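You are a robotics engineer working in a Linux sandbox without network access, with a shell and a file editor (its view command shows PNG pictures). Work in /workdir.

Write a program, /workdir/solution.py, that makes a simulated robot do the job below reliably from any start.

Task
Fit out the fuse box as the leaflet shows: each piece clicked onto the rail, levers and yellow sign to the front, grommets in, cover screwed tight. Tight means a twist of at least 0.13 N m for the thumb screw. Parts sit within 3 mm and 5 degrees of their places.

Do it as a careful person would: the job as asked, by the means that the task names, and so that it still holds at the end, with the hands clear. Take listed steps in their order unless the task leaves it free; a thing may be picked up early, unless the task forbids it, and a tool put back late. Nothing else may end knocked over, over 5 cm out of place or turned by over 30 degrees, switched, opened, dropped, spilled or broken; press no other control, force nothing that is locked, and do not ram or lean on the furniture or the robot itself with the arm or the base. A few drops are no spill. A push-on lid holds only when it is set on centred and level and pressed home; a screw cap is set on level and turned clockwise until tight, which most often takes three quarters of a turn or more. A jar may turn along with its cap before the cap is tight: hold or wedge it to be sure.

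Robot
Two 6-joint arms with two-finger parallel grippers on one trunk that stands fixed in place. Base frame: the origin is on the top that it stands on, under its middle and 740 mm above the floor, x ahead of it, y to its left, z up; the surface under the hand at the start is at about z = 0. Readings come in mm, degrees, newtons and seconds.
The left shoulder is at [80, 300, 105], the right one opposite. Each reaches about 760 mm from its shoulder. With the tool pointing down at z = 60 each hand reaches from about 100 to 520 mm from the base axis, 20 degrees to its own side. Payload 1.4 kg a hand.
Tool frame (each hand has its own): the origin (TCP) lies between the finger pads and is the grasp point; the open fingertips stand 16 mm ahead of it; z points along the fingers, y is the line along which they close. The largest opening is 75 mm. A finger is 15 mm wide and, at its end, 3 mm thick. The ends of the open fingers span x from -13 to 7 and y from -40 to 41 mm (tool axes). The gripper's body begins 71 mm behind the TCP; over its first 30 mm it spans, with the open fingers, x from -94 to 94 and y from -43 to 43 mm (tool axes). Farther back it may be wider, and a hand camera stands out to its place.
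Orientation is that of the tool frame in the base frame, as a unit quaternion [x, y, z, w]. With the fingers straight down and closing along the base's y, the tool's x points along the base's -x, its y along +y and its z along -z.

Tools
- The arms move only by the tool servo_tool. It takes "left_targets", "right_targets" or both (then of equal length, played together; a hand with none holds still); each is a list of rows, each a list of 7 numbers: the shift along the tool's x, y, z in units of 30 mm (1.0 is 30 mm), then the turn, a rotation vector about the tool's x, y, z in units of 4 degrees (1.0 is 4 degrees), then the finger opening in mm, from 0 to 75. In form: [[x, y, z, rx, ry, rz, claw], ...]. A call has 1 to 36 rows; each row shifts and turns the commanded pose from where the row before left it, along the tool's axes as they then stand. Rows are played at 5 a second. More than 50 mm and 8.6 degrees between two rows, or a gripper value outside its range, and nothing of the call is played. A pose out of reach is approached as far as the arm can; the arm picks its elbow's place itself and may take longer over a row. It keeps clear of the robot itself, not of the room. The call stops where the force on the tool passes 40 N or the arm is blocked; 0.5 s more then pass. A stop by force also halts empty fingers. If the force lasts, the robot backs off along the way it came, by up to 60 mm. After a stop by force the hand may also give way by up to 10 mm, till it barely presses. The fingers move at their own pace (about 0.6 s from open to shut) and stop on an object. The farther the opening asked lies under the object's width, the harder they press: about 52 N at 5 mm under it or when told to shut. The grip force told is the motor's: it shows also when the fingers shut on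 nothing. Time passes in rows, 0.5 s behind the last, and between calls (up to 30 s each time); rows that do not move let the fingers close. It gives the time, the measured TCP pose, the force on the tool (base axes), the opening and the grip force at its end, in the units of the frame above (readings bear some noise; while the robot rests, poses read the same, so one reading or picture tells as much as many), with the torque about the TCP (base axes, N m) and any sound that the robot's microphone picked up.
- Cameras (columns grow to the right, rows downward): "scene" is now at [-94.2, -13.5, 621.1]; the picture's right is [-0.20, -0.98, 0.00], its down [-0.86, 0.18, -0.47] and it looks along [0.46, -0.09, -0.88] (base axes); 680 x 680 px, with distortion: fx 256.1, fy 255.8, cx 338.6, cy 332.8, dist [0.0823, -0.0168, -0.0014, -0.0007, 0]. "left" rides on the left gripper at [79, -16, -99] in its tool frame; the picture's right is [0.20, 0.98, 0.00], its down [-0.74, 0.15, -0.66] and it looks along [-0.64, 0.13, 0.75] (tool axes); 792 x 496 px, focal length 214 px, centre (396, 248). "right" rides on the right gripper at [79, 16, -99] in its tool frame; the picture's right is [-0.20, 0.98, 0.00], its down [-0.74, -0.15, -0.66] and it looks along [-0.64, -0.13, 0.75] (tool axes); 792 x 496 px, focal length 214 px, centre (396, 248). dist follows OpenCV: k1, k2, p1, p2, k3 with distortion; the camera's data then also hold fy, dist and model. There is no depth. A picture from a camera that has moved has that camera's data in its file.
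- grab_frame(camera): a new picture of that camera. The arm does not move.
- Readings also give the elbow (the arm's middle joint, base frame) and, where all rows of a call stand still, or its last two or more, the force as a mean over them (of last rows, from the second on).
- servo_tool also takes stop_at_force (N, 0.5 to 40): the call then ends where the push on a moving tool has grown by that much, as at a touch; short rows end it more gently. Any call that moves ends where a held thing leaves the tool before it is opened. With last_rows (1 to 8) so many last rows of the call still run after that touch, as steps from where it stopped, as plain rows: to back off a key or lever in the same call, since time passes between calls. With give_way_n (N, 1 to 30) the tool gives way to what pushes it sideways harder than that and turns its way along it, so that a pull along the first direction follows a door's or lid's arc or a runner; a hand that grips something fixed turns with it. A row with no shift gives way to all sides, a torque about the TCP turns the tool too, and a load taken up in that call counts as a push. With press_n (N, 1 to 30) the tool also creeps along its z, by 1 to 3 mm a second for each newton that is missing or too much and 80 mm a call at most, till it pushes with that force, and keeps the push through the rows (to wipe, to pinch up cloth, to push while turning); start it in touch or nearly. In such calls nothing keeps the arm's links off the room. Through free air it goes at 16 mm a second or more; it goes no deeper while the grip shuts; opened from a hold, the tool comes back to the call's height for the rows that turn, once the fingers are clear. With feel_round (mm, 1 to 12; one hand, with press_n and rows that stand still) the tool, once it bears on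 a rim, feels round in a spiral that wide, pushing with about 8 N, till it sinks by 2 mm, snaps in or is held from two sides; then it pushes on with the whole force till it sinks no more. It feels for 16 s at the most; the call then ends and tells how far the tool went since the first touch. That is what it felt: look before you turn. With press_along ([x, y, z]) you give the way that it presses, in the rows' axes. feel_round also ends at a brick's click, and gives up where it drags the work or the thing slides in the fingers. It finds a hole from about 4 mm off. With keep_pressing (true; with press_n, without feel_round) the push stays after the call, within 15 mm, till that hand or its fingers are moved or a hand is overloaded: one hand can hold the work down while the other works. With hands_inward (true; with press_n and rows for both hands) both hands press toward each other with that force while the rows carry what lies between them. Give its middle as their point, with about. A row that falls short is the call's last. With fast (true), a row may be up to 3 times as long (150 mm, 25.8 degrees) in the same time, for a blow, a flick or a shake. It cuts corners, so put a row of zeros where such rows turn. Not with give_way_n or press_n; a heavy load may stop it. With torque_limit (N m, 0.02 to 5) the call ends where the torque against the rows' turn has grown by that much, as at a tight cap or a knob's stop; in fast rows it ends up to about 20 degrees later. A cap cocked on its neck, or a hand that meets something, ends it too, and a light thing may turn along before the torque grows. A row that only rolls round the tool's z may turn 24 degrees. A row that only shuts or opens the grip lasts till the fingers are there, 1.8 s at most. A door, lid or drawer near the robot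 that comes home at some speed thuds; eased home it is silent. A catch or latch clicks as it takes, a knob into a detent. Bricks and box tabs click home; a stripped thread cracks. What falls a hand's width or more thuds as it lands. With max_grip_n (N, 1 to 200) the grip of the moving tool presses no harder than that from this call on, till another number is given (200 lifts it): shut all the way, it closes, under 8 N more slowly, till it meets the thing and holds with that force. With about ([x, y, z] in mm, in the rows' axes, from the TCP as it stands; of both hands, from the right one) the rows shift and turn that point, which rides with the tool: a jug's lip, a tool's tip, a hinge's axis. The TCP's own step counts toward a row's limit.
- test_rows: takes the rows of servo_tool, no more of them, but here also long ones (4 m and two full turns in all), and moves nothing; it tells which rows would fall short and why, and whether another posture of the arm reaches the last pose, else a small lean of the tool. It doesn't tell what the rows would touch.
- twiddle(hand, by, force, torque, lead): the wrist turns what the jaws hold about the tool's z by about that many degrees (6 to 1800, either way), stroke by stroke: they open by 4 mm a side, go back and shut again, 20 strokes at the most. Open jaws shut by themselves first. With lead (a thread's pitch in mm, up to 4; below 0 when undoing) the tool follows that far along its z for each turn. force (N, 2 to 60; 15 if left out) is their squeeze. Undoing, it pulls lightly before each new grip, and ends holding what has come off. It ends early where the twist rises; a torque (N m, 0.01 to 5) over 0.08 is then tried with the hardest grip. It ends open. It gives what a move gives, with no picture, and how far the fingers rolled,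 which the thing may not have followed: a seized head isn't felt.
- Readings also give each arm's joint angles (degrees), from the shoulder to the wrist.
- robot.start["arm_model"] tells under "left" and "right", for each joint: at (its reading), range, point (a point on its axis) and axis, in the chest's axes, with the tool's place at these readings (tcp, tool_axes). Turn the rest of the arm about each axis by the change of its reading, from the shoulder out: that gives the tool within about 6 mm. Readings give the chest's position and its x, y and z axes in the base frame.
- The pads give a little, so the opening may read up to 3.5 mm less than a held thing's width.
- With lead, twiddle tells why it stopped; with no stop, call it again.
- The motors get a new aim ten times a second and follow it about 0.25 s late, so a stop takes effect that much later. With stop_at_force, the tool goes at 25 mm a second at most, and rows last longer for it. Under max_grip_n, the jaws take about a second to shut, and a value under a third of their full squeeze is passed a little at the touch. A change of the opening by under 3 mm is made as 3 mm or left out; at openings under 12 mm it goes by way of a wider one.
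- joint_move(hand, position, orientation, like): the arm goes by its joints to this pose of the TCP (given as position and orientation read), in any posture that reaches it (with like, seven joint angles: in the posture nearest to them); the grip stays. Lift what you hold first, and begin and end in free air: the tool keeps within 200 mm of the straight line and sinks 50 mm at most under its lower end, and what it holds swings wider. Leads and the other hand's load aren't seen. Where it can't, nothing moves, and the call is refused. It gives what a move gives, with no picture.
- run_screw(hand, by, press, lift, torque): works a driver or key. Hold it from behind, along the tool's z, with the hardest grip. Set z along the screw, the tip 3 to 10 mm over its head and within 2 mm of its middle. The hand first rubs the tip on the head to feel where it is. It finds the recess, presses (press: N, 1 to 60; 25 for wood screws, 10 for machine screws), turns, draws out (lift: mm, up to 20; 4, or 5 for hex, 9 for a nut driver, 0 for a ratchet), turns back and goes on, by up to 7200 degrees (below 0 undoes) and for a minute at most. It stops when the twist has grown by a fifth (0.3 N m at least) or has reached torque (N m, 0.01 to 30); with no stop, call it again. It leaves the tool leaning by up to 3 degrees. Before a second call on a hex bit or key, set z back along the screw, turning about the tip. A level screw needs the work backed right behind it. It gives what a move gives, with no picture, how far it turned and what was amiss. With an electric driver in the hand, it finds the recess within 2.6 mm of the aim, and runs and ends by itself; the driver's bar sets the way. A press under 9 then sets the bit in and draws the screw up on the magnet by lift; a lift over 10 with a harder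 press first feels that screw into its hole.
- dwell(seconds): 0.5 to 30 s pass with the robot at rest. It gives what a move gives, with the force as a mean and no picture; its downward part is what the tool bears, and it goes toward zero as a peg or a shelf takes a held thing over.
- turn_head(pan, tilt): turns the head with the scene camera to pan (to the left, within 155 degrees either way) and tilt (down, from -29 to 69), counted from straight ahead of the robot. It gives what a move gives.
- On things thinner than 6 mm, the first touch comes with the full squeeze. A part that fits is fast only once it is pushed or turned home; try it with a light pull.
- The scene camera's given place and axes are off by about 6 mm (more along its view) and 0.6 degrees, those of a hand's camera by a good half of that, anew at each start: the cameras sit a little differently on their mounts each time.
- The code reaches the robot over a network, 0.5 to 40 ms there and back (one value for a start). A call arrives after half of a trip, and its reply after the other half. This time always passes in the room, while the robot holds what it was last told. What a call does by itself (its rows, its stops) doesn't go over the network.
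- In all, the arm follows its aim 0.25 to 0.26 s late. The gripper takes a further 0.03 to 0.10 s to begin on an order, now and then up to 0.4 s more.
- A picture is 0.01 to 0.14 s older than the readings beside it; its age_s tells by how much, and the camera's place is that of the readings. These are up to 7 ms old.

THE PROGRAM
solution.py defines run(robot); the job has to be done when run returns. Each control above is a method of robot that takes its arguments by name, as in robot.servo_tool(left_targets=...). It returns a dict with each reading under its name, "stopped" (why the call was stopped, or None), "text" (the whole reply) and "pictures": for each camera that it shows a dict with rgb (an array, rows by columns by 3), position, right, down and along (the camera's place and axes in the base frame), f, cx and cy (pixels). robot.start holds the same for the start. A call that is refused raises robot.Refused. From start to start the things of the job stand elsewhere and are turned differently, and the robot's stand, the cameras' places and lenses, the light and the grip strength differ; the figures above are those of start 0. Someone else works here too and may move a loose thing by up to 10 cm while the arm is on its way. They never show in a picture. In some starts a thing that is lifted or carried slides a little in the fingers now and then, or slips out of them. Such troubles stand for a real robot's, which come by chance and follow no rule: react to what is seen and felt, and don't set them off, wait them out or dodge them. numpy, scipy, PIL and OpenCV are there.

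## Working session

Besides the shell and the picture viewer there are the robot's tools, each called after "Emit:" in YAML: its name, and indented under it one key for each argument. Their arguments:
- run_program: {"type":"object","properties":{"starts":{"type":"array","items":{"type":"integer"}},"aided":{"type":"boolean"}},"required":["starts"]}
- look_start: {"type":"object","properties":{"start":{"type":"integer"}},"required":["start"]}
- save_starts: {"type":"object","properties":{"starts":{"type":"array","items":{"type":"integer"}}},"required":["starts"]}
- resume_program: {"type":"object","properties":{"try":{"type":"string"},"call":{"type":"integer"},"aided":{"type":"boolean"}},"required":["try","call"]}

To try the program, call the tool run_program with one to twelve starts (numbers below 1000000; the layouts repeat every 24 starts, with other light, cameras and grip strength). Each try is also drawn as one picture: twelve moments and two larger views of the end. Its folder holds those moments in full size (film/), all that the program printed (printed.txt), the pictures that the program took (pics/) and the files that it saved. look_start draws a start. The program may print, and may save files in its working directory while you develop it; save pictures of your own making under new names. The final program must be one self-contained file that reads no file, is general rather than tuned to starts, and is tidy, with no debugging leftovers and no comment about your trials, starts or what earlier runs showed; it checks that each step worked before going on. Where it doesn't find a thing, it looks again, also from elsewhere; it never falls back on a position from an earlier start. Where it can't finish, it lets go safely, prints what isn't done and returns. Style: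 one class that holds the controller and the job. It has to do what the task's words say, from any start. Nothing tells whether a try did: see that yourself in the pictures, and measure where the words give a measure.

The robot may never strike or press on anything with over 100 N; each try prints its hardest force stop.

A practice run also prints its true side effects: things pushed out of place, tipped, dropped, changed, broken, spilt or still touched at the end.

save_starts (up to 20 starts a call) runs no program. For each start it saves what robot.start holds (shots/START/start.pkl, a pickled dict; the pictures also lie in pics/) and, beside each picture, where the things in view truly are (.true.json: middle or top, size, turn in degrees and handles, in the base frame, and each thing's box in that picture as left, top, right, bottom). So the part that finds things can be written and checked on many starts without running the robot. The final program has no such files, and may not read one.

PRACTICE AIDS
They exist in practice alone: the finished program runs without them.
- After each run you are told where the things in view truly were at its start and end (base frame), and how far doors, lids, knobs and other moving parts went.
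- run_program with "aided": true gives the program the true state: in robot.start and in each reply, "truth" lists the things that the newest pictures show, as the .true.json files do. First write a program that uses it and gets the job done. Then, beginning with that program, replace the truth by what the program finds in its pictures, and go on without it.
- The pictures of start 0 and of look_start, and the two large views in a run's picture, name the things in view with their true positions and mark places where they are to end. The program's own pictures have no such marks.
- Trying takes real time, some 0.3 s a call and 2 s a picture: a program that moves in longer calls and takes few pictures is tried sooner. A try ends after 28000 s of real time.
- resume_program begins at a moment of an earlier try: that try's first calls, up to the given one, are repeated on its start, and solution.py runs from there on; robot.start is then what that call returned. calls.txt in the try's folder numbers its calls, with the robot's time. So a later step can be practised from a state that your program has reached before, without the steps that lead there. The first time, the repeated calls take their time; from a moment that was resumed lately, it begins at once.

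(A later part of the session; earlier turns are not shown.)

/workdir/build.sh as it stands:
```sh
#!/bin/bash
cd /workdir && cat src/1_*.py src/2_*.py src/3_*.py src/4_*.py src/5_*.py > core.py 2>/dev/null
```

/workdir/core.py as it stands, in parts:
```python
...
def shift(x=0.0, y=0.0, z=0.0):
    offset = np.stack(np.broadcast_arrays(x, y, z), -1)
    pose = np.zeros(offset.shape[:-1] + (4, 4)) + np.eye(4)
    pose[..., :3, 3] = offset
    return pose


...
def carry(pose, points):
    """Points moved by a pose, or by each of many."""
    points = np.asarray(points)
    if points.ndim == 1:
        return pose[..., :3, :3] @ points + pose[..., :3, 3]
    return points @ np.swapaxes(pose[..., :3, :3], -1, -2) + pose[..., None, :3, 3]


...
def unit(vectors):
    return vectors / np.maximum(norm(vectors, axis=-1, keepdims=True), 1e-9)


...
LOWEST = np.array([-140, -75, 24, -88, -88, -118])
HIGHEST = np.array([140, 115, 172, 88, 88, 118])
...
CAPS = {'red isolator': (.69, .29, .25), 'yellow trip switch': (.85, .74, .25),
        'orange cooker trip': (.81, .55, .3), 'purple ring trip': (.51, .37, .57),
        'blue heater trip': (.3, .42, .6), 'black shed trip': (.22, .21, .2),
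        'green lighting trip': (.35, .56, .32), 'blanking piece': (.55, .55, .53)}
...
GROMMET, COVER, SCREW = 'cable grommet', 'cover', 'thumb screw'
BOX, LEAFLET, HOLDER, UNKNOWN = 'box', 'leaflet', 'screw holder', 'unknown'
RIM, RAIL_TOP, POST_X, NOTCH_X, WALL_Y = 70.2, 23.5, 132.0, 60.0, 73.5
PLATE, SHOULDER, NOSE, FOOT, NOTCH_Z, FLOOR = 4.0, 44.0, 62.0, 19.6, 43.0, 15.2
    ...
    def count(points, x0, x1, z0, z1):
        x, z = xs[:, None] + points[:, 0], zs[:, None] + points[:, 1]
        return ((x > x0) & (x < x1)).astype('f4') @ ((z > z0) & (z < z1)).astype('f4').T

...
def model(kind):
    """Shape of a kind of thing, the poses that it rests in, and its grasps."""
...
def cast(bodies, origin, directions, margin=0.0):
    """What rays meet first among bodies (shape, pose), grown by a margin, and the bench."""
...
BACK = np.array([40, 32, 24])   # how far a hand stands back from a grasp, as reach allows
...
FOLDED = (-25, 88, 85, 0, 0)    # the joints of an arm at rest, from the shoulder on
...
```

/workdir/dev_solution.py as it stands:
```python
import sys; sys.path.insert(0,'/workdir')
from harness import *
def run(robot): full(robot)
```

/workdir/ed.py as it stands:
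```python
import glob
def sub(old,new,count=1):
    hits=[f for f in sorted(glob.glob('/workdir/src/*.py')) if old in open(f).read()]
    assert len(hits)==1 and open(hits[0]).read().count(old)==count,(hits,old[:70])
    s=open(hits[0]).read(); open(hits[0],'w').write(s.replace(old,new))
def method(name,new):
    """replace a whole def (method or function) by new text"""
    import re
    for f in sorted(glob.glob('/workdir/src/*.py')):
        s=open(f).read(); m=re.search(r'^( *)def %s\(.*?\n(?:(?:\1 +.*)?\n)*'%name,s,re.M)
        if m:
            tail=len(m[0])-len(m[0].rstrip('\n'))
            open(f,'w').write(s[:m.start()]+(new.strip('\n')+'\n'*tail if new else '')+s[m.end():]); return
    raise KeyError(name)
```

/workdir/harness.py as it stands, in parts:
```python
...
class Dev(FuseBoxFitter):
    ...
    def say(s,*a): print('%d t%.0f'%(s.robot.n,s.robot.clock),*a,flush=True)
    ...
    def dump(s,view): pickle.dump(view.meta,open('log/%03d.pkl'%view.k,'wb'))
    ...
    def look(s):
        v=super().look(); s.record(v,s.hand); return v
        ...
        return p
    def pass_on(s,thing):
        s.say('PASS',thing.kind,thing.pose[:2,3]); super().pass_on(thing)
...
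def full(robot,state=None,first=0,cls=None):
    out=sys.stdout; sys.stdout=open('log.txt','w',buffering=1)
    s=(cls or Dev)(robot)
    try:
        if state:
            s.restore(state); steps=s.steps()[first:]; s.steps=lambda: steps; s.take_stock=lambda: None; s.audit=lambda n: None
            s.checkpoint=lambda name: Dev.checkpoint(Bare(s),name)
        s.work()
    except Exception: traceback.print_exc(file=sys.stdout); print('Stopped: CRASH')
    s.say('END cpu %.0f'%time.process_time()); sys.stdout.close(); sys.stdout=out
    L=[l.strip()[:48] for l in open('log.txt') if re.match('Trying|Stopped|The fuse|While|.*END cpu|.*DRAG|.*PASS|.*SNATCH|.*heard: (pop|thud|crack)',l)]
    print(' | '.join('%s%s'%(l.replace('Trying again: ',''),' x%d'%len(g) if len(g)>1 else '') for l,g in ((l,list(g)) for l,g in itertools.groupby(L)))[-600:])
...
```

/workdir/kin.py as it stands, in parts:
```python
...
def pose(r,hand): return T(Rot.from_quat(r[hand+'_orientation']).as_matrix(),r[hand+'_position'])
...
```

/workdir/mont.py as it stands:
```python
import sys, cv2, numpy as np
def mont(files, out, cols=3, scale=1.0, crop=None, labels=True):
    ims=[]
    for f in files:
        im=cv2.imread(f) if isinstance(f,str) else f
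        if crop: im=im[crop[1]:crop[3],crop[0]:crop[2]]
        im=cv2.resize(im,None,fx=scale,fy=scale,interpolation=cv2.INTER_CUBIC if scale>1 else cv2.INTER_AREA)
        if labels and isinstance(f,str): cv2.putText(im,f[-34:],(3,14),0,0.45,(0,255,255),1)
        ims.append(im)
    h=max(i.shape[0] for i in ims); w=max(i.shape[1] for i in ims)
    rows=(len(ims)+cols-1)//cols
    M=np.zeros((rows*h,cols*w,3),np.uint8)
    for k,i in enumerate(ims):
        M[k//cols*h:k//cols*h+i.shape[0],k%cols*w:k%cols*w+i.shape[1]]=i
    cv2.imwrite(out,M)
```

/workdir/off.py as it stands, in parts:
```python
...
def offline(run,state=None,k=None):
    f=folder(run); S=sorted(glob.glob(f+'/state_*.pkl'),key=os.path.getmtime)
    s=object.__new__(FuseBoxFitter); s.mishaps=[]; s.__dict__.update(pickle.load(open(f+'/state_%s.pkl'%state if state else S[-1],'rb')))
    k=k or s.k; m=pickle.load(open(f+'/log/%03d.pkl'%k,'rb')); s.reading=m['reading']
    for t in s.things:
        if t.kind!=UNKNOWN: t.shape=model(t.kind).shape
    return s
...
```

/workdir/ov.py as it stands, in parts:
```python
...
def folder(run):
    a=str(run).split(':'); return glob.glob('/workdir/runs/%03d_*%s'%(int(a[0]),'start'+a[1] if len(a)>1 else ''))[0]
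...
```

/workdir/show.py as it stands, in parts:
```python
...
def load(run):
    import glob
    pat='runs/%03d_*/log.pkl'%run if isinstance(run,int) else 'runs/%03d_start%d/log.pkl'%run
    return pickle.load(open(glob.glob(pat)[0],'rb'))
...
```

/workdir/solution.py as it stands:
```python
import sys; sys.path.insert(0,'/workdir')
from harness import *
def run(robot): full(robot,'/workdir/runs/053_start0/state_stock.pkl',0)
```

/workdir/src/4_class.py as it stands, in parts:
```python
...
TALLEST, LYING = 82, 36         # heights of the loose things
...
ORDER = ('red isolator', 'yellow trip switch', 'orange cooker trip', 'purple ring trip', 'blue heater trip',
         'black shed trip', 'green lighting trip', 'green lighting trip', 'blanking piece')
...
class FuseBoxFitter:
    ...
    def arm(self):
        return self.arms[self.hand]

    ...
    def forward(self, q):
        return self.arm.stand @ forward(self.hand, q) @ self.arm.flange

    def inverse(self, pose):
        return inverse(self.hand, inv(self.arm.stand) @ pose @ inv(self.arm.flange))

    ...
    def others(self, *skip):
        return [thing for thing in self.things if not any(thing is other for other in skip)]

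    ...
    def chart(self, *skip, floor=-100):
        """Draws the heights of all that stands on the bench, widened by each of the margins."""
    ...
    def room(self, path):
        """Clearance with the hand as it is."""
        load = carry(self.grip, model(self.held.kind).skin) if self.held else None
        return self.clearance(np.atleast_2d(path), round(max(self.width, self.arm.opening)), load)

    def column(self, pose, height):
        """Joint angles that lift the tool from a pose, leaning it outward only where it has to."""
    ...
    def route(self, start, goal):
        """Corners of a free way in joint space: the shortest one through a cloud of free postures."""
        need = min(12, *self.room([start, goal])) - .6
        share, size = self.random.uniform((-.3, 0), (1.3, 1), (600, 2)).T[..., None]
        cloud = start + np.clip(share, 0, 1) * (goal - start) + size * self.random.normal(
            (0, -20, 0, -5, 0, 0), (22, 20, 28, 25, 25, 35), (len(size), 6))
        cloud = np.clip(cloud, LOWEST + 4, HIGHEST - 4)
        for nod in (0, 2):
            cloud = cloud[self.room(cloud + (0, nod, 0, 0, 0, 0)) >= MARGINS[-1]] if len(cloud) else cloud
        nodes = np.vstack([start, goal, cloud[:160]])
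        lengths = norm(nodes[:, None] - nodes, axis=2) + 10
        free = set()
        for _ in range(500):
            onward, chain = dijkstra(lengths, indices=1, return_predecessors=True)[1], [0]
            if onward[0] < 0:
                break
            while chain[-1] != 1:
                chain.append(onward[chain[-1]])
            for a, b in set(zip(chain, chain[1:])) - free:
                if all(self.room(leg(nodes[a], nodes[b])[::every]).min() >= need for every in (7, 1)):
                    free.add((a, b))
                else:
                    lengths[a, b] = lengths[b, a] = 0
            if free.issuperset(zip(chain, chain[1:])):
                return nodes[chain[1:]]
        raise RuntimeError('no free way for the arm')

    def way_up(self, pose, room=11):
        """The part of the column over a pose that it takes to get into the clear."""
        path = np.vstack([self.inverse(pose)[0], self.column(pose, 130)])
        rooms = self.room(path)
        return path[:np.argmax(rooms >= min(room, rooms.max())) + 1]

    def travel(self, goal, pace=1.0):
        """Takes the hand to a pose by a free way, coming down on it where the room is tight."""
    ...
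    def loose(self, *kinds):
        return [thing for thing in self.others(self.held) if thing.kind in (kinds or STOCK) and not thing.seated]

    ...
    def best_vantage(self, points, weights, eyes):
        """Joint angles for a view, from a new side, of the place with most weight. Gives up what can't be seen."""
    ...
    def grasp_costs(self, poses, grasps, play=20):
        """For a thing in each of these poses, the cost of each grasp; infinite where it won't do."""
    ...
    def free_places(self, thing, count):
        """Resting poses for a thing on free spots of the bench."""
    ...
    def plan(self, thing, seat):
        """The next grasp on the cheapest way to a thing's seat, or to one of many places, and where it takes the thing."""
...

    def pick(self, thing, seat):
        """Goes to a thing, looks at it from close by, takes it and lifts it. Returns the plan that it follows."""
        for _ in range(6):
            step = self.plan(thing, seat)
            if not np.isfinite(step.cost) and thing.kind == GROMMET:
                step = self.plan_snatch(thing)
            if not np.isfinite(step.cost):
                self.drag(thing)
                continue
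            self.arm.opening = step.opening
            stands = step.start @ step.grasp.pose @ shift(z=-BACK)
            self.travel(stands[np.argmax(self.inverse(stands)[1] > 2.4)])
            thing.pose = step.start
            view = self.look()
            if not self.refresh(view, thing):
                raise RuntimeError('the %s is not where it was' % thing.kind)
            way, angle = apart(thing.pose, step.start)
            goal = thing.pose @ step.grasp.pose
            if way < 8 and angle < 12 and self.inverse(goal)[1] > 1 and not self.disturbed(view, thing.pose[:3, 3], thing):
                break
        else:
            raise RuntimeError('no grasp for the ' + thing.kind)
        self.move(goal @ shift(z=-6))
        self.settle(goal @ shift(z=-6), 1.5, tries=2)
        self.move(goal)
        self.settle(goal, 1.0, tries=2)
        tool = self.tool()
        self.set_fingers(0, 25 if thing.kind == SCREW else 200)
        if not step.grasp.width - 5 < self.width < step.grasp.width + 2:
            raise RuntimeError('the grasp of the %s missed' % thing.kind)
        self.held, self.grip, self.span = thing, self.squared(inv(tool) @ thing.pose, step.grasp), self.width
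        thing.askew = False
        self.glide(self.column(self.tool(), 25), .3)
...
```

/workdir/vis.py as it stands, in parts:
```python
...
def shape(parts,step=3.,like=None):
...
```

```bash
cd /workdir; sed -n '106,149p;186,203p;243,275p' runs/054_start0/log.txt | cut -c1-200; cat ov.py off.py
```

```text
306 t565 plan yellow trip switch right cost inf lean 12 w 45 final 2.3s
306 t565 PASS yellow trip switch [ -3.  162.1]
315 t588 #49 box 0.61 n480 [13.2  7.2  0.8 -0.6  0.3  0.6]
318 t592 #50 box 0.69 n559 [-2.2 -2.5  3.2 -0.  -0.2 -0.8]
321 t596 #51 box 0.63 n523 [ 1.1  2.1 -0.2  0.3  0.2  0.1]
324 t600 #52 box 0.74 n476 [-1.5  0.5 -0.5 -0.2  0.6 -0.1]
327 t604 #53 box 0.69 n465 [-2.  -1.4  0.2  0.2  0.5 -0. ]
330 t611 #54 box 0.63 n503 [ 3.1 -0.1  1.7 -0.5 -0.1 -0.2]
333 t615 #55 box 0.77 n592 [-1.1  1.5 -1.5  0.2  0.3 -0.1]
337 t623 #56 box 0.68 n445 [ 0.1 -0.4  0.1 -0.7  0.3  0. ]
341 t630 #57 box 0.73 n387 [ 0.7  0.3 -0.1  0.   0.2  0. ]
341 t630 plan yellow trip switch left cost 3.3 lean -120 w 45 final 0.7s
Trying again: no free way for the arm.
341 t630 RECOVER yellow trip switch held False w 75.0 tool [ 305.7 -226.2  167.2]
342 t630   truth []
348 t648 #59 id [-37.1 182.2] 184 -> yellow trip switch | yell 0.85/283/0.81/1.0 oran 0.49/136/0.76/0.7
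348 t648 plan yellow trip switch left cost 3.3 lean -120 w 45 final 0.6s
351 t657 #60 see yellow trip switch True 0.99 moved [-0.8 -1.1  0.2 -0.3  0.3  0.3] facing 1.6 
Trying again: no free way for the arm.
357 t664 RECOVER yellow trip switch held True w 44.4 tool [-59.9 147.2  46.3]
361 t673 #61 grip 0.80 n194 [-0.6  0.3  0.4  0.  -0.2  0.7] w 44.4
367 t680 #62 see yellow trip switch True 0.90 moved [-1.   1.2 -2.2 -0.4  0.4  0.6] facing 1.6 
367 t680 plan yellow trip switch left cost 3.2 lean -120 w 45 final 0.9s
370 t683 #63 see yellow trip switch True 0.89 moved [-0.9 -0.2  0.1  0.   0.1  0.3] facing 1.6 
Trying again: no free way for the arm.
376 t691 RECOVER yellow trip switch held True w 44.4 tool [-72.6 158.8  45.3]
380 t705 #64 grip 0.56 n131 [-1.1  0.5 -0.6 -0.2 -0.3  0.4] w 44.4
388 t714 #65 see yellow trip switch True 0.88 moved [-1.   0.8 -1.6 -0.1  0.9 -0.2] facing 1.6 
388 t714 plan yellow trip switch left cost 3.3 lean -120 w 45 final 0.7s
391 t718 #66 see yellow trip switch True 0.88 moved [-1.2 -0.1 -0.1  0.   0.2 -0. ] facing 1.6 
Trying again: no free way for the arm.
397 t725 RECOVER yellow trip switch held True w 44.4 tool [-16.7 114.2  45.5]
401 t735 #67 grip 0.92 n217 [-1.3  0.1  0.4  0.2 -0.1  0.1] w 44.4
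407 t743 #68 see yellow trip switch True 0.95 moved [-0.8  0.  -0.6 -0.1  0.2 -0.3] facing 1.6 
407 t743 plan yellow trip switch left cost 2.9 lean -90 w 45 final 0.9s
410 t747 #69 see yellow trip switch True 0.99 moved [-1.3 -0.3  0.3  0.2 -0.1 -0. ] facing 3.0 
410 t747 #69 see green lighting trip True 0.86 moved [-0.2  1.4  0.7  0.1  0.9  0.5] facing 3.9 
421 t761 #70 grip 0.91 n225 [-0.6  0.1 -0.8  0.1  0.1 -0.3] w 44.5
421 t761 #70 see blue heater trip True 0.71 moved [-0.  -2.4 -1.2 -0.3 -0.4 -0.1] facing 6.0 
428 t769 #71 see yellow trip switch True 0.96 moved [ 0.5  0.7 -1.6 -0.1 -0.4 -0.1] facing 1.8 
428 t769 RECOVER None held False w 63.6 tool [ 98.3 119.   59. ]
Trying again: the yellow trip switch was out of reach.
431 t776 RECOVER yellow trip switch held False w 55.5 tool [ 139.4 -463.9  287.1]
432 t776   truth []
520 t917 #81 grip 0.79 n133 [-1.4 -0.2  0.2  0.   0.2 -0.3] w 43.5
527 t925 #82 see purple ring trip True 0.98 moved [-0.4 -1.3 -0.7  0.4 -0.2  0. ] facing 37.1 
527 t925 plan purple ring trip right cost 17.7 lean -56 w 45 [ 310.4 -494.8    0. ] ypr[-140.7    0.     0. ] 2.1s
531 t934 #83 see purple ring trip True 0.74 moved [ 1.2  1.   1.   0.  -0.2 -0.2] facing 43.2 
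   [538] STOP stopped in row 6 (right hand): the held thing left the tool; the commanded pose is now the measured one
Trying again: the purple ring trip slipped out.
538 t942 RECOVER purple ring trip held False w 0.0 tool [ 292.9 -390.7   41.3]
539 t942   truth []
545 t950 #85 see screw holder True 0.83 moved [-4.4 -1.5  0.5 -0.8 -0.4  0.2] facing 0.0 
545 t950 #85 see thumb screw True 0.68 moved [-4.7 -1.1  0.5 -0.1 -0.3 -0. ] facing 0.0 
545 t950 #85 id [ 303.9 -393.9] 286 -> purple ring trip | purp 0.86/227/0.82/1.0
545 t950 plan purple ring trip right cost 20.5 lean -50 w 45 [ 340.6 -405.8    0. ] ypr[-127.2    0.     0. ] 2.1s
549 t965 #86 see purple ring trip True 0.88 moved [ 0.6 -0.3  0.3  0.1  0.1 -0.1] facing 2.7 
   [555] STOP stopped in row 6 (right hand): the held thing left the tool; the commanded pose is now the measured one
Trying again: the purple ring trip slipped out.
555 t973 RECOVER purple ring trip held False w 0.2 tool [ 292.6 -390.    44.1]
556 t973   truth []
562 t985 #88 id [ 301.9 -394.2] 296 -> purple ring trip | purp 0.81/230/0.82/1.0 cabl 0.40/94/0.40/0.3 thum 0.48/67/0.52/0.3
679 t1165 plan black shed trip right cost inf lean 12 w 45 final 1.9s
679 t1165 PASS black shed trip [ 150.  -246.6]
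681 t1181 plan black shed trip left cost 8.6 lean -54 w 44.0 final 1.0s
685 t1192 #102 see black shed trip False 0.00 moved [ 0. -0. -0. -0. -0. -0.] facing 14.4 
Trying again: the black shed trip is not where it was.
685 t1192 RECOVER black shed trip held False w 63.6 tool [ 190.2 -197.2   48.4]
686 t1192   truth []
691 t1203 #104 id [ 133.4 -196.5] 245 -> black shed trip | blac 0.82/222/0.82/1.0 thum 0.48/70/0.45/0.3
691 t1203 plan black shed trip left cost 16.6 lean -54 w 44.0 final 2.8s
695 t1217 #105 see black shed trip False 0.00 moved [ 0. -0.  0.  0.  0.  0.] facing 3.9 
Trying again: the black shed trip is not where it was.
695 t1217 RECOVER black shed trip held False w 63.6 tool [ 189.7 -196.9   49. ]
696 t1217   truth []
701 t1230 #107 see green lighting trip True 0.77 moved [ 0.7  2.3 -1.3  0.1 -0.3 -0.2] facing 3.4 
701 t1230 #107 id [ 146. -197.] 116 -> black shed trip | blac 0.78/225/0.85/1.0
701 t1230 plan black shed trip left cost 24.6 lean -54 w 44.0 final 3.1s
705 t1247 #108 see black shed trip False 0.00 moved [ 0. -0.  0.  0.  0.  0.] facing 0.5 
Trying again: the black shed trip is not where it was.
705 t1247 RECOVER black shed trip held False w 63.6 tool [ 192.7 -197.2   48.3]
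706 t1247   truth []
711 t1260 #110 see green lighting trip True 0.90 moved [ 0.8 -0.8  0.3 -0.1  0.5 -0.2] facing 5.2 
711 t1260 #110 id [ 141.5 -196. ] 152 -> black shed trip | blac 0.72/199/0.80/1.0 cabl 0.45/51/0.38/0.6
711 t1260 plan black shed trip left cost 32.8 lean -54 w 44.0 final 4.1s
715 t1278 #111 see black shed trip False 0.00 moved [ 0.  0.  0. -0.  0. -0.] facing 3.5 
Trying again: the black shed trip is not where it was.
715 t1278 RECOVER black shed trip held False w 63.6 tool [ 195.3 -194.1   59.4]
716 t1278   truth []
721 t1290 #113 see green lighting trip True 0.77 moved [-1.3  0.8  0.1 -0.1 -0.2 -0.1] facing 7.8 
721 t1290 #113 see green lighting trip True 0.74 moved [ 0.5 -0.8  2.4  0.  -0.7 -0.1] facing 7.8 
721 t1290 #113 id [ 146.9 -197.1] 121 -> black shed trip | blac 0.76/227/0.82/1.0 cabl 0.41/75/0.45/0.5 cabl 0.54/104/0.40/0.5
721 t1290 #113 id [ 630.3 -154.2] 13 -> None | 
721 t1290 plan black shed trip left cost 40.5 lean -54 w 44.0 final 2.9s
725 t1313 #114 see black shed trip False 0.00 moved [ 0.  0.  0.  0. -0.  0.] facing 1.1 
"""overlay viewer: ov.py RUN[:start] k,k,k [crop|auto] """
import sys,pickle,glob
from core import *
from mont import mont
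def folder(run):
    a=str(run).split(':'); return glob.glob('/workdir/runs/%03d_*%s'%(int(a[0]),'start'+a[1] if len(a)>1 else ''))[0]
def load(run,k):
    f=folder(run); m=pickle.load(open(f+'/log/%03d.pkl'%k,'rb')); im=cv2.imread(f+'/log/%03d.png'%k)[:,:,::-1].astype('f4')/255
    v=Record(image=np.ascontiguousarray(im),pose=m['pose'],focal=m['focal'],centre=m['centre'],size=np.array(im.shape[1::-1]),valid=cv2.erode(im.any(2).astype('u1'),np.ones((11,11),'u1'))>0,slopes={},tool=m['tool'],meta=m,k=k)
    v.own=[(gripper(m['hand'],round(m['width'])),m['tool'])] if m['tool'] is not None else []
    if 'reading' in m:
        f=object.__new__(FuseBoxFitter); f.reading=m['reading']; f.arms={h:Record(stand=a,zero=z) for h,(a,z) in m['arms'].items()}
        v.own=v.own+f.robot_bodies(m['cam'])
    return v
def bodies(v,skip=None):
    T=list(v.meta['things'])
    if skip is not None:
        c=[i for i,t in enumerate(T) if t[0]==skip[0]]
        if c: T.pop(min(c,key=lambda i:norm(T[i][1][:3,3]-skip[1][:3,3])))
    return v.own+[(model(k).shape,p) for k,p,_ in T]
def draw(v,fits=None,crop=None,size=(860,540),gamma=.75,label=''):
    fits=v.meta['fits'] if fits is None else fits; P=[]
    for k,p in fits:
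        e=outline(v,model(k).shape,p,bodies(v,(k,p)))
        if len(e.points):
            o,w=probe(v,e,2); P.append((e.pixels,(w>.3)&(abs(o)<.8),k))
    if crop=='auto' and P:
        u=min(P,key=lambda p:model(p[2]).shape.radius)[0]; c=(u.min(0)+u.max(0))/2; h=np.maximum((u.max(0)-u.min(0))/2+25,(64,40)); crop=(*np.maximum(c-h,0).astype(int),*np.minimum(c+h,v.size).astype(int))
    elif crop in(None,'auto'): crop=(0,0,*v.size)
    x0,y0,x1,y1=crop; s=min(size[0]/(x1-x0),size[1]/(y1-y0))
    z=(np.clip(cv2.resize(v.image[y0:y1,x0:x1,::-1],None,fx=s,fy=s,interpolation=cv2.INTER_CUBIC),0,1)**gamma*255).astype('u1')
    for u,g,_ in P:
        for p,ok in zip(u,g): cv2.circle(z,tuple((((p-(x0,y0)+.5)*s-.5)*16).astype(int).tolist()),14,(0,255,0) if ok else (0,0,255),-1,cv2.LINE_AA,4)
    cv2.putText(z,'%d %s'%(v.k,label),(3,16),0,.6,(0,255,255),2); return z
if __name__=='__main__':
    ks=[int(k) for k in sys.argv[2].split(',')]; crop=sys.argv[3] if len(sys.argv)>3 else None
    if crop and ',' in crop: crop=tuple(map(int,crop.split(',')))
    cols=2 if len(ks)<5 else 3
    mont([draw(load(sys.argv[1],k),crop=crop,size=(800,500) if cols==2 else (560,350),fits=[] if len(sys.argv)>4 else None) for k in ks],'v/a.png',min(cols,len(ks)))
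from harness import *
from ov import folder,load,draw,bodies
from mont import mont
def offline(run,state=None,k=None):
    f=folder(run); S=sorted(glob.glob(f+'/state_*.pkl'),key=os.path.getmtime)
    s=object.__new__(FuseBoxFitter); s.mishaps=[]; s.__dict__.update(pickle.load(open(f+'/state_%s.pkl'%state if state else S[-1],'rb')))
    k=k or s.k; m=pickle.load(open(f+'/log/%03d.pkl'%k,'rb')); s.reading=m['reading']
    for t in s.things:
        if t.kind!=UNKNOWN: t.shape=model(t.kind).shape
    return s
def why(s,thing,pose=None):
    s.chart(thing); G=model(thing.kind).grasps
    for p in symmetries(thing.kind,levelled(thing.kind,thing.pose if pose is None else pose))[:2]:
      for g in G:
        t=p@g.pose
        if t[2,2]>-.3: continue
        q,sl=s.inverse(t); qb,sb=s.inverse(t@shift(z=-24))
        if sl>-3: print('  w%d lean %4d down %.2f slack %.1f back %.1f room %.1f %.1f'%(g.width,g.lean,t[2,2],sl,sb,*s.clearance(np.array([q,qb]),round(g.width)+9)),q.round())
def why2(s,thing,top=6):
    s.chart(thing); G=model(thing.kind).grasps; R=[]
    for p in symmetries(thing.kind,levelled(thing.kind,thing.pose))[:2]:
      for g in G:
        t=p@g.pose; q,sl=s.inverse(t); sb=s.inverse(t@shift(z=-24))[1]
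        if t[2,2]>-.3: continue
        skin=gripper(s.hand,round(g.width)+9).skin; P=carry(t,skin); give=np.where(skin[:,2]>-14,2.5,0); a=np.minimum(s.gaps(P)+give,P[:,2]+2*give); k=a.argmin()
        room=s.clearance(q[None],round(g.width)+9)[0] if sl>0 else a[k]
        R.append((min(room-4.5,min(sl,sb+1)-3.5),'  w%d/%d lean %4d slack %.1f %.1f room %.1f hand %.1f at tool %s world %s'%(g.width,round(g.width)+9,g.lean,sl,sb,room,a[k],skin[k].round(),P[k].round())))
    for _,l in sorted(R,reverse=True)[:top]: print(l)
```

```bash
cd /workdir; python ov.py 54:0 102,104,83,86
```

```text
(no output)
```

View /workdir/v/a.png

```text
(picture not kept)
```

```bash
cd /workdir; grep -n "def route" -A8 src/4_class.py; cat > t_route.py <<'EOF'
from off import *
s=offline('54:0','s2'); s3=offline('54:0','s3')
s.arms=s3.arms; s.hand='left'
m=pickle.load(open(folder('54:0')+'/log/060.pkl','rb')); s.reading=m['reading']
y=[t for t in s.things if t.kind==ORDER[1]][0]
y.pose=[p for k,p in m['fits'] if k==ORDER[1]][0]
s.hand='right'; s.chart(); places=s.free_places(y,1500); places=places[s.grasp_costs(places,model(y.kind).grasps).min(1)<6]; s.hand='left'
print(len(places))
p=s.plan(y,places); print(p.cost,p.grasp.lean,p.target[:3,3])
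s.held,s.grip=y,inv(p.grasp.pose); s.arm.opening=0; s.reading['left_width']=44
a=s.forward(s.column(p.start@p.grasp.pose,25)[-1]); b=s.forward(s.column(p.target@p.grasp.pose,LYING)[-1])
s.chart(floor=LYING)
up,down=s.way_up(a),s.way_up(b)
print(up[-1],down[-1],s.room([up[-1],down[-1]]))
print(s.room(leg(up[-1],down[-1])[::8]))
for i in range(6):
    t=time.time()
    try: print(s.route(up[-1],down[-1]).round(),'%.1f'%(time.time()-t))
    except RuntimeError as e: print(e,'%.1f'%(time.time()-t))
pickle.dump((s.__dict__,up,down),open('route_case.pkl','wb'))
EOF
python t_route.py
```

```text
292:    def route(self, start, goal):
293-        """Corners of a free way in joint space: the shortest one through a cloud of free postures."""
294-        need = min(12, *self.room([start, goal])) - .6
295-        share, size = self.random.uniform((-.3, 0), (1.3, 1), (600, 2)).T[..., None]
296-        cloud = start + np.clip(share, 0, 1) * (goal - start) + size * self.random.normal(
297-            (0, -20, 0, -5, 0, 0), (22, 20, 28, 25, 25, 35), (len(size), 6))
298-        cloud = np.clip(cloud, LOWEST + 4, HIGHEST - 4)
299-        for nod in (0, 2):
300-            cloud = cloud[self.room(cloud + (0, nod, 0, 0, 0, 0)) >= MARGINS[-1]] if len(cloud) else cloud
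1073
3.274556497313432 -120 [165.5 -19.7  17.7]
[-113.1  -31.4  138.1   52.1  -24.2  -45.4] [-70.5  12.3 103.5  36.3 -12.4 -18.5] [16. 16.]
[  16.   -99.  -482.6 -481.  -417.7   16. ]
no free way for the arm 1.7
no free way for the arm 1.7
no free way for the arm 1.6
no free way for the arm 1.8
no free way for the arm 1.8
no free way for the arm 1.7
```

```bash
cd /workdir; cat > t_route2.py <<'EOF'
from off import *
d,up,down=pickle.load(open('route_case.pkl','rb')); s=object.__new__(FuseBoxFitter); s.__dict__.update(d)
print(LOWEST,HIGHEST)
rng=np.random.default_rng(0)
for j1 in (-110,-105,-100,-95,-90):
    q=rng.uniform(LOWEST+4,HIGHEST-4,(6000,6)); q[:,0]=j1
    r=s.room(q); g=q[r>=16]; print(j1,len(g),np.percentile(g,[10,50,90],axis=0).round().T[1:].tolist())
print(s.room(np.array([(j,*FOLDED) for j in range(-120,-69,10)])))
EOF
python t_route2.py
```

```text
[-140  -75   24  -88  -88 -118] [140 115 172  88  88 118]
-110 253 [[-53.0, -33.0, -6.0], [45.0, 113.0, 152.0], [-73.0, 2.0, 71.0], [-78.0, -40.0, 72.0], [-89.0, 25.0, 93.0]]
-105 250 [[-54.0, -32.0, -6.0], [49.0, 111.0, 152.0], [-65.0, -1.0, 74.0], [-75.0, -23.0, 74.0], [-93.0, 13.0, 94.0]]
-100 289 [[-53.0, -31.0, -3.0], [41.0, 112.0, 154.0], [-71.0, 7.0, 69.0], [-73.0, -9.0, 70.0], [-95.0, -9.0, 89.0]]
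-95 286 [[-48.0, -30.0, -4.0], [38.0, 106.0, 146.0], [-72.0, 10.0, 71.0], [-72.0, 30.0, 74.0], [-96.0, -18.0, 94.0]]
-90 243 [[-46.0, -30.0, -4.0], [44.0, 105.0, 144.0], [-73.0, -7.0, 74.0], [-63.0, 44.0, 78.0], [-97.0, -20.0, 92.0]]
[16. 16. 16. 16. 16. 16.]
```

```bash
cd /workdir; cat > e2.py <<'EOF'
from ed import *
sub("""        cloud = start + np.clip(share, 0, 1) * (goal - start) + size * self.random.normal(
            (0, -20, 0, -5, 0, 0), (22, 20, 28, 25, 25, 35), (len(size), 6))
        cloud = np.clip(cloud, LOWEST + 4, HIGHEST - 4)
""","""        cloud = start + np.clip(share, 0, 1) * (goal - start)
        cloud[::8, 1:3] = FOLDED[:2]
        cloud += size * self.random.normal((0, -20, 0, -5, 0, 0), (22, 20, 28, 25, 25, 35), cloud.shape)
        cloud = np.clip(cloud, LOWEST + 4, HIGHEST - 4)
""")
EOF
python e2.py; ./build.sh; python t_route.py
```

```text
1073
3.274556497313432 -120 [165.5 -19.7  17.7]
[-113.1  -31.4  138.1   52.1  -24.2  -45.4] [-70.5  12.3 103.5  36.3 -12.4 -18.5] [16. 16.]
[  16.   -99.  -482.6 -481.  -417.7   16. ]
no free way for the arm 1.1
no free way for the arm 1.0
no free way for the arm 0.9
no free way for the arm 1.0
no free way for the arm 1.0
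no free way for the arm 1.0
```

```bash
cd /workdir; cat > t_route2.py <<'EOF'
from off import *
d,up,down=pickle.load(open('route_case.pkl','rb')); s=object.__new__(FuseBoxFitter); s.__dict__.update(d)
a,b=up[-1],down[-1]
for p in (a,b):
    for j in (0,-10,10):
        f=np.array((p[0]+j,*FOLDED)); print(s.room(leg(p,f)[::4]).round())
print(s.forward(a)[:3,3],s.forward(b)[:3,3], s.forward(np.array((-113,*FOLDED)))[:3,3])
print(s.reading['right_position'],s.reading['right_joint angles'])
EOF
python t_route2.py
```

```text
[16. 16. 16. 16. 16. 16. 10. 10. 10. 16. 16. 16. 16.]
[16. 16. 16. 16. 16. 16. 16. 16. 16. 16. 16. 16. 16.]
[16. 16. 16. 16. 10. 10.  6.  6.  6.  6. 10. 16. 16.]
[16. 16. 16. 16. 16. 16. 16. 16. 16. 16. 16. 16. 16.]
[16. 16. 16. 16. 16. 16. 16. 16. 16. 10.  6. 16. 16.]
[16. 16. 16. 16. 16. 16. 16. 16. 16. 16. 16. 16. 16.]
[-61.7 142.9  80.3] [163.  -78.6  82. ] [-28.8 129.3 279.5]
[148.5, -466.2, 286.6] [-59.0, -25.3, 0.0, 87.2, 85.4, 93.1, -0.9]
```

```bash
cd /workdir; cat > e2.py <<'EOF'
from ed import *
sub("""        cloud = start + np.clip(share, 0, 1) * (goal - start)
        cloud[::8, 1:3] = FOLDED[:2]
        cloud += size * self.random.normal((0, -20, 0, -5, 0, 0), (22, 20, 28, 25, 25, 35), cloud.shape)
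        cloud = np.clip(cloud, LOWEST + 4, HIGHEST - 4)
""","""        cloud = start + np.clip(share, 0, 1) * (goal - start) + size * self.random.normal(
            (0, -20, 0, -5, 0, 0), (22, 20, 28, 25, 25, 35), (len(size), 6))
        folded = [(end[0] + swing, *FOLDED) for end in (start, goal) for swing in (-20, -10, 0, 10, 20)]
        cloud = np.clip(np.vstack([folded, cloud]), LOWEST + 4, HIGHEST - 4)
""")
EOF
python e2.py; ./build.sh; python t_route.py; grep -n "def in_sight" -A14 src/3_vision.py; grep -n "def make_view" -A22 src/3_vision.py;  grep -n "^def cast" -A6 src/*.py
```

```text
1073
3.274556497313432 -120 [165.5 -19.7  17.7]
[-113.1  -31.4  138.1   52.1  -24.2  -45.4] [-70.5  12.3 103.5  36.3 -12.4 -18.5] [16. 16.]
[  16.   -99.  -482.6 -481.  -417.7   16. ]
no free way for the arm 1.7
no free way for the arm 1.5
no free way for the arm 1.6
no free way for the arm 1.7
no free way for the arm 1.7
no free way for the arm 1.5
306:def in_sight(view, points, bodies, margin=0.0):
307-    """Which points are in the picture and not hidden by the bodies."""
308-    eye, pixels = view.pose[:3, 3], project(view, points)
309-    seen = (pixels > 4).all(1) & (pixels < view.size - 5).all(1) & ((points - eye) @ view.pose[:3, 2] > 15)
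310-    if seen.any():
311-        seen[seen] = view.valid[tuple(pixels[seen].astype(int).T[::-1])]
312-        seen[seen] = cast(bodies, eye, unit(points[seen] - eye), margin).depth > norm(points[seen] - eye, axis=1) - 1
313-    return seen
314-
315-
316-def colours_at(view, points):
317-    pixels = project(view, points).astype(int)
318-    return np.log(view.image[pixels[:, 1], pixels[:, 0]] + .02)
319-
320-
18:def make_view(picture, pose):
19-    """A picture freed of distortion, with its camera."""
20-    focal = np.array([picture['f'], picture.get('fy', picture['f'])], float)
21-    centre = np.array([picture['cx'], picture['cy']]) - .5
22-    image = np.asarray(picture['rgb'], 'f4') / 255
23-    if np.any(picture.get('dist', 0)):
24-        matrix = np.array([[focal[0], 0, centre[0]], [0, focal[1], centre[1]], [0, 0, 1]])
25-        image = cv2.undistort(image, matrix, np.array(picture['dist'], float))
26-    valid = cv2.erode(image.any(2).astype('u1'), np.ones((11, 11), 'u1')) > 0
27-    return Record(image=image, valid=valid, pose=pose, focal=focal, centre=centre,
28-                  size=np.array(image.shape[1::-1]), own=[], slopes={})
29-
30-
31-def project(view, points):
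32-    local = (points - view.pose[:3, 3]) @ view.pose[:3, :3]
33-    return local[..., :2] / np.maximum(local[..., 2:], 1e-3) * view.focal + view.centre
34-
35-
36-def rays(view, pixels):
37-    flat = (pixels - view.centre) / view.focal
38-    return unit(np.concatenate([flat, np.ones_like(flat[..., :1])], -1)) @ view.pose[:3, :3].T
39-
40-
src/3_vision.py:46:def cast(bodies, origin, directions, margin=0.0):
src/3_vision.py-47-    """What rays meet first among bodies (shape, pose), grown by a margin, and the bench."""
src/3_vision.py-48-    count = len(directions)
src/3_vision.py-49-    hit = Record(depth=np.minimum(origin[2] / np.maximum(-directions[:, 2], 1e-6), 5000),
src/3_vision.py-50-                 colour=np.tile(BENCH, (count, 1)), normal=np.zeros((count, 3)),
src/3_vision.py-51-                 body=np.full(count, -1), part=np.full(count, -1))
src/3_vision.py-52-    for number, (shape, pose) in enumerate(bodies):
```

```bash
cd /workdir; cat > e2.py <<'EOF'
from ed import *
sub("""        free = set()
        for _ in range(500):
            onward, chain = dijkstra(lengths, indices=1, return_predecessors=True)[1], [0]
            if onward[0] < 0:
                break
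""","""        free = set()
        for attempt in itertools.count():
            if attempt == 300:
                lengths = lengths[:50, :50]
            onward, chain = dijkstra(lengths, indices=1, return_predecessors=True)[1], [0]
            if onward[0] < 0:
                raise RuntimeError('no free way for the arm')
""")
sub("""                return nodes[chain[1:]]
        raise RuntimeError('no free way for the arm')
""","""                return nodes[chain[1:]]
""")
sub('''        """Corners of a free way in joint space: the shortest one through a cloud of free postures."""
''','''        """Corners of a free way in joint space: the shortest one through a cloud of free postures.

        Where most ways prove blocked, the search goes on in a smaller cloud that holds the folded postures.
        """
''')
EOF
python e2.py; ./build.sh; python t_route.py
```

```text
1073
3.274556497313432 -120 [165.5 -19.7  17.7]
[-113.1  -31.4  138.1   52.1  -24.2  -45.4] [-70.5  12.3 103.5  36.3 -12.4 -18.5] [16. 16.]
[  16.   -99.  -482.6 -481.  -417.7   16. ]
[[-109.  -40.  122.   51.  -17.  -29.]
 [ -91.  -41.  123.   65.  -32.   -9.]
 [ -45.  -24.  105.   63.   -4.    8.]
 [ -71.   12.  103.   36.  -12.  -19.]] 2.1
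[[-117.  -41.  138.   53.  -31.  -49.]
 [ -81.  -33.  104.   74.   -4.   14.]
 [ -67.    5.  103.   41.  -13.  -15.]
 [ -71.   12.  103.   36.  -12.  -19.]] 1.7
[[-116.  -40.  120.   60.   -0.  -38.]
 [ -71.  -25.   88.   84.    0.    0.]
 [ -71.   12.  103.   36.  -12.  -19.]] 1.8
[[-104.  -40.  124.   64.  -43.  -34.]
 [ -71.  -25.   88.   84.    0.    0.]
 [ -71.   12.  103.   36.  -12.  -19.]] 1.7
[[-117.  -43.  133.   55.  -20.  -42.]
 [ -71.  -25.   88.   84.    0.    0.]
 [ -71.   12.  103.   36.  -12.  -19.]] 1.8
[[-97. -51. 136.  48.   6. -47.]
 [-56. -24. 115.  36. -32. -33.]
 [-71.  12. 103.  36. -12. -19.]] 1.6
```

```bash
cd /workdir; cat > e2.py <<'EOF'
from ed import *
sub("""            stands = step.start @ step.grasp.pose @ shift(z=-BACK)
            self.travel(stands[np.argmax(self.inverse(stands)[1] > 2.4)])
            thing.pose = step.start
            view = self.look()
""","""            thing.pose = step.start
            back = shift(z=-BACK[np.argmax(self.inverse(step.start @ step.grasp.pose @ shift(z=-BACK))[1] > 2.4)])
            detour = self.lookout(thing, step.start @ step.grasp.pose @ back)
            self.travel(step.start @ step.grasp.pose @ back if detour is None else self.forward(detour))
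            view = self.look()
""")
sub("""            raise RuntimeError('no grasp for the ' + thing.kind)
""","""            raise RuntimeError('no grasp for the ' + thing.kind)
        if detour is not None:
            self.travel(goal @ back)
""")
sub("""    def pick(self, thing, seat):
""","""    def lookout(self, thing, tool):
        \"\"\"Joint angles for a view of a thing, if other things hide it from the hand in this pose.\"\"\"
        eye, points = (tool @ self.arm.mount)[:3, 3], carry(thing.pose, thing.shape.corners)
        bodies = [(other.shape, other.pose) for other in self.others(thing) if other.kind != UNKNOWN]
        if (cast(bodies, eye, unit(points - eye)).depth < norm(points - eye, axis=1) - 10).mean() > .5:
            return self.best_vantage(points, np.ones(len(points)), [])

    def pick(self, thing, seat):
""")
EOF
python e2.py; ./build.sh; cat > t_look.py <<'EOF'
from off import *
s=offline('54:0','s6'); s.hand='left'
m=pickle.load(open(folder('54:0')+'/log/102.pkl','rb')); s.reading=m['reading']
y=[t for t in s.things if t.kind==ORDER[5]][0]
print(len(y.shape.corners), y.pose[:3,3])
q=s.lookout(y,m['tool']); print(q, (s.forward(q)@s.arm.mount)[:3,3], (m['tool']@s.arm.mount)[:3,3])
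s.hand='right'
for t in s.loose(*ORDER,COVER,SCREW):
    p=s.plan(t,s.box.pose@shift(0,0,FOOT if t.kind in CAPS else RIM)); t.pose=p.start
    print(t.kind,p.cost,s.lookout(t,p.start@p.grasp.pose@shift(z=-40)))
EOF
python t_look.py
python - <<'EOF'
import re
h=open('/workdir/harness.py').read()
if 'LOOKOUT' not in h:
    h=h.replace("    def pass_on(s,thing):","    def lookout(s,thing,tool):\n        q=super().lookout(thing,tool)\n        if q is not None: s.say('LOOKOUT',thing.kind)\n        return q\n    def pass_on(s,thing):")
    h=h.replace("|.*SNATCH|","|.*SNATCH|.*LOOKOUT|")
    open('/workdir/harness.py','w').write(h)
EOF
cp dev_solution.py solution.py; df -h /workdir | tail -1; free -m
```

```text
100 [ 150.  -246.6    9. ]
[-62.1  31.9  75.8  67.4 -23.4  64.8] [108.1 -96.3 220.3] [ 285.3 -117.3   82.4]
cover inf None
blanking piece inf None
green lighting trip inf [104.5 -38.6 110.3  72.6 -10.8 -49.2]
green lighting trip inf [130.4 -37.2 116.9  81.7 -42.2  32.7]
black shed trip inf [ 95.9 -42.5 123.4  68.8   5.  -54.2]
thumb screw inf None
thumb screw inf None
/dev/vda        252G  6.0G   76G   8% /
               total        used        free      shared  buff/cache   available
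Mem:            3984         395        3485          13         344        3589
Swap:              0           0           0
```

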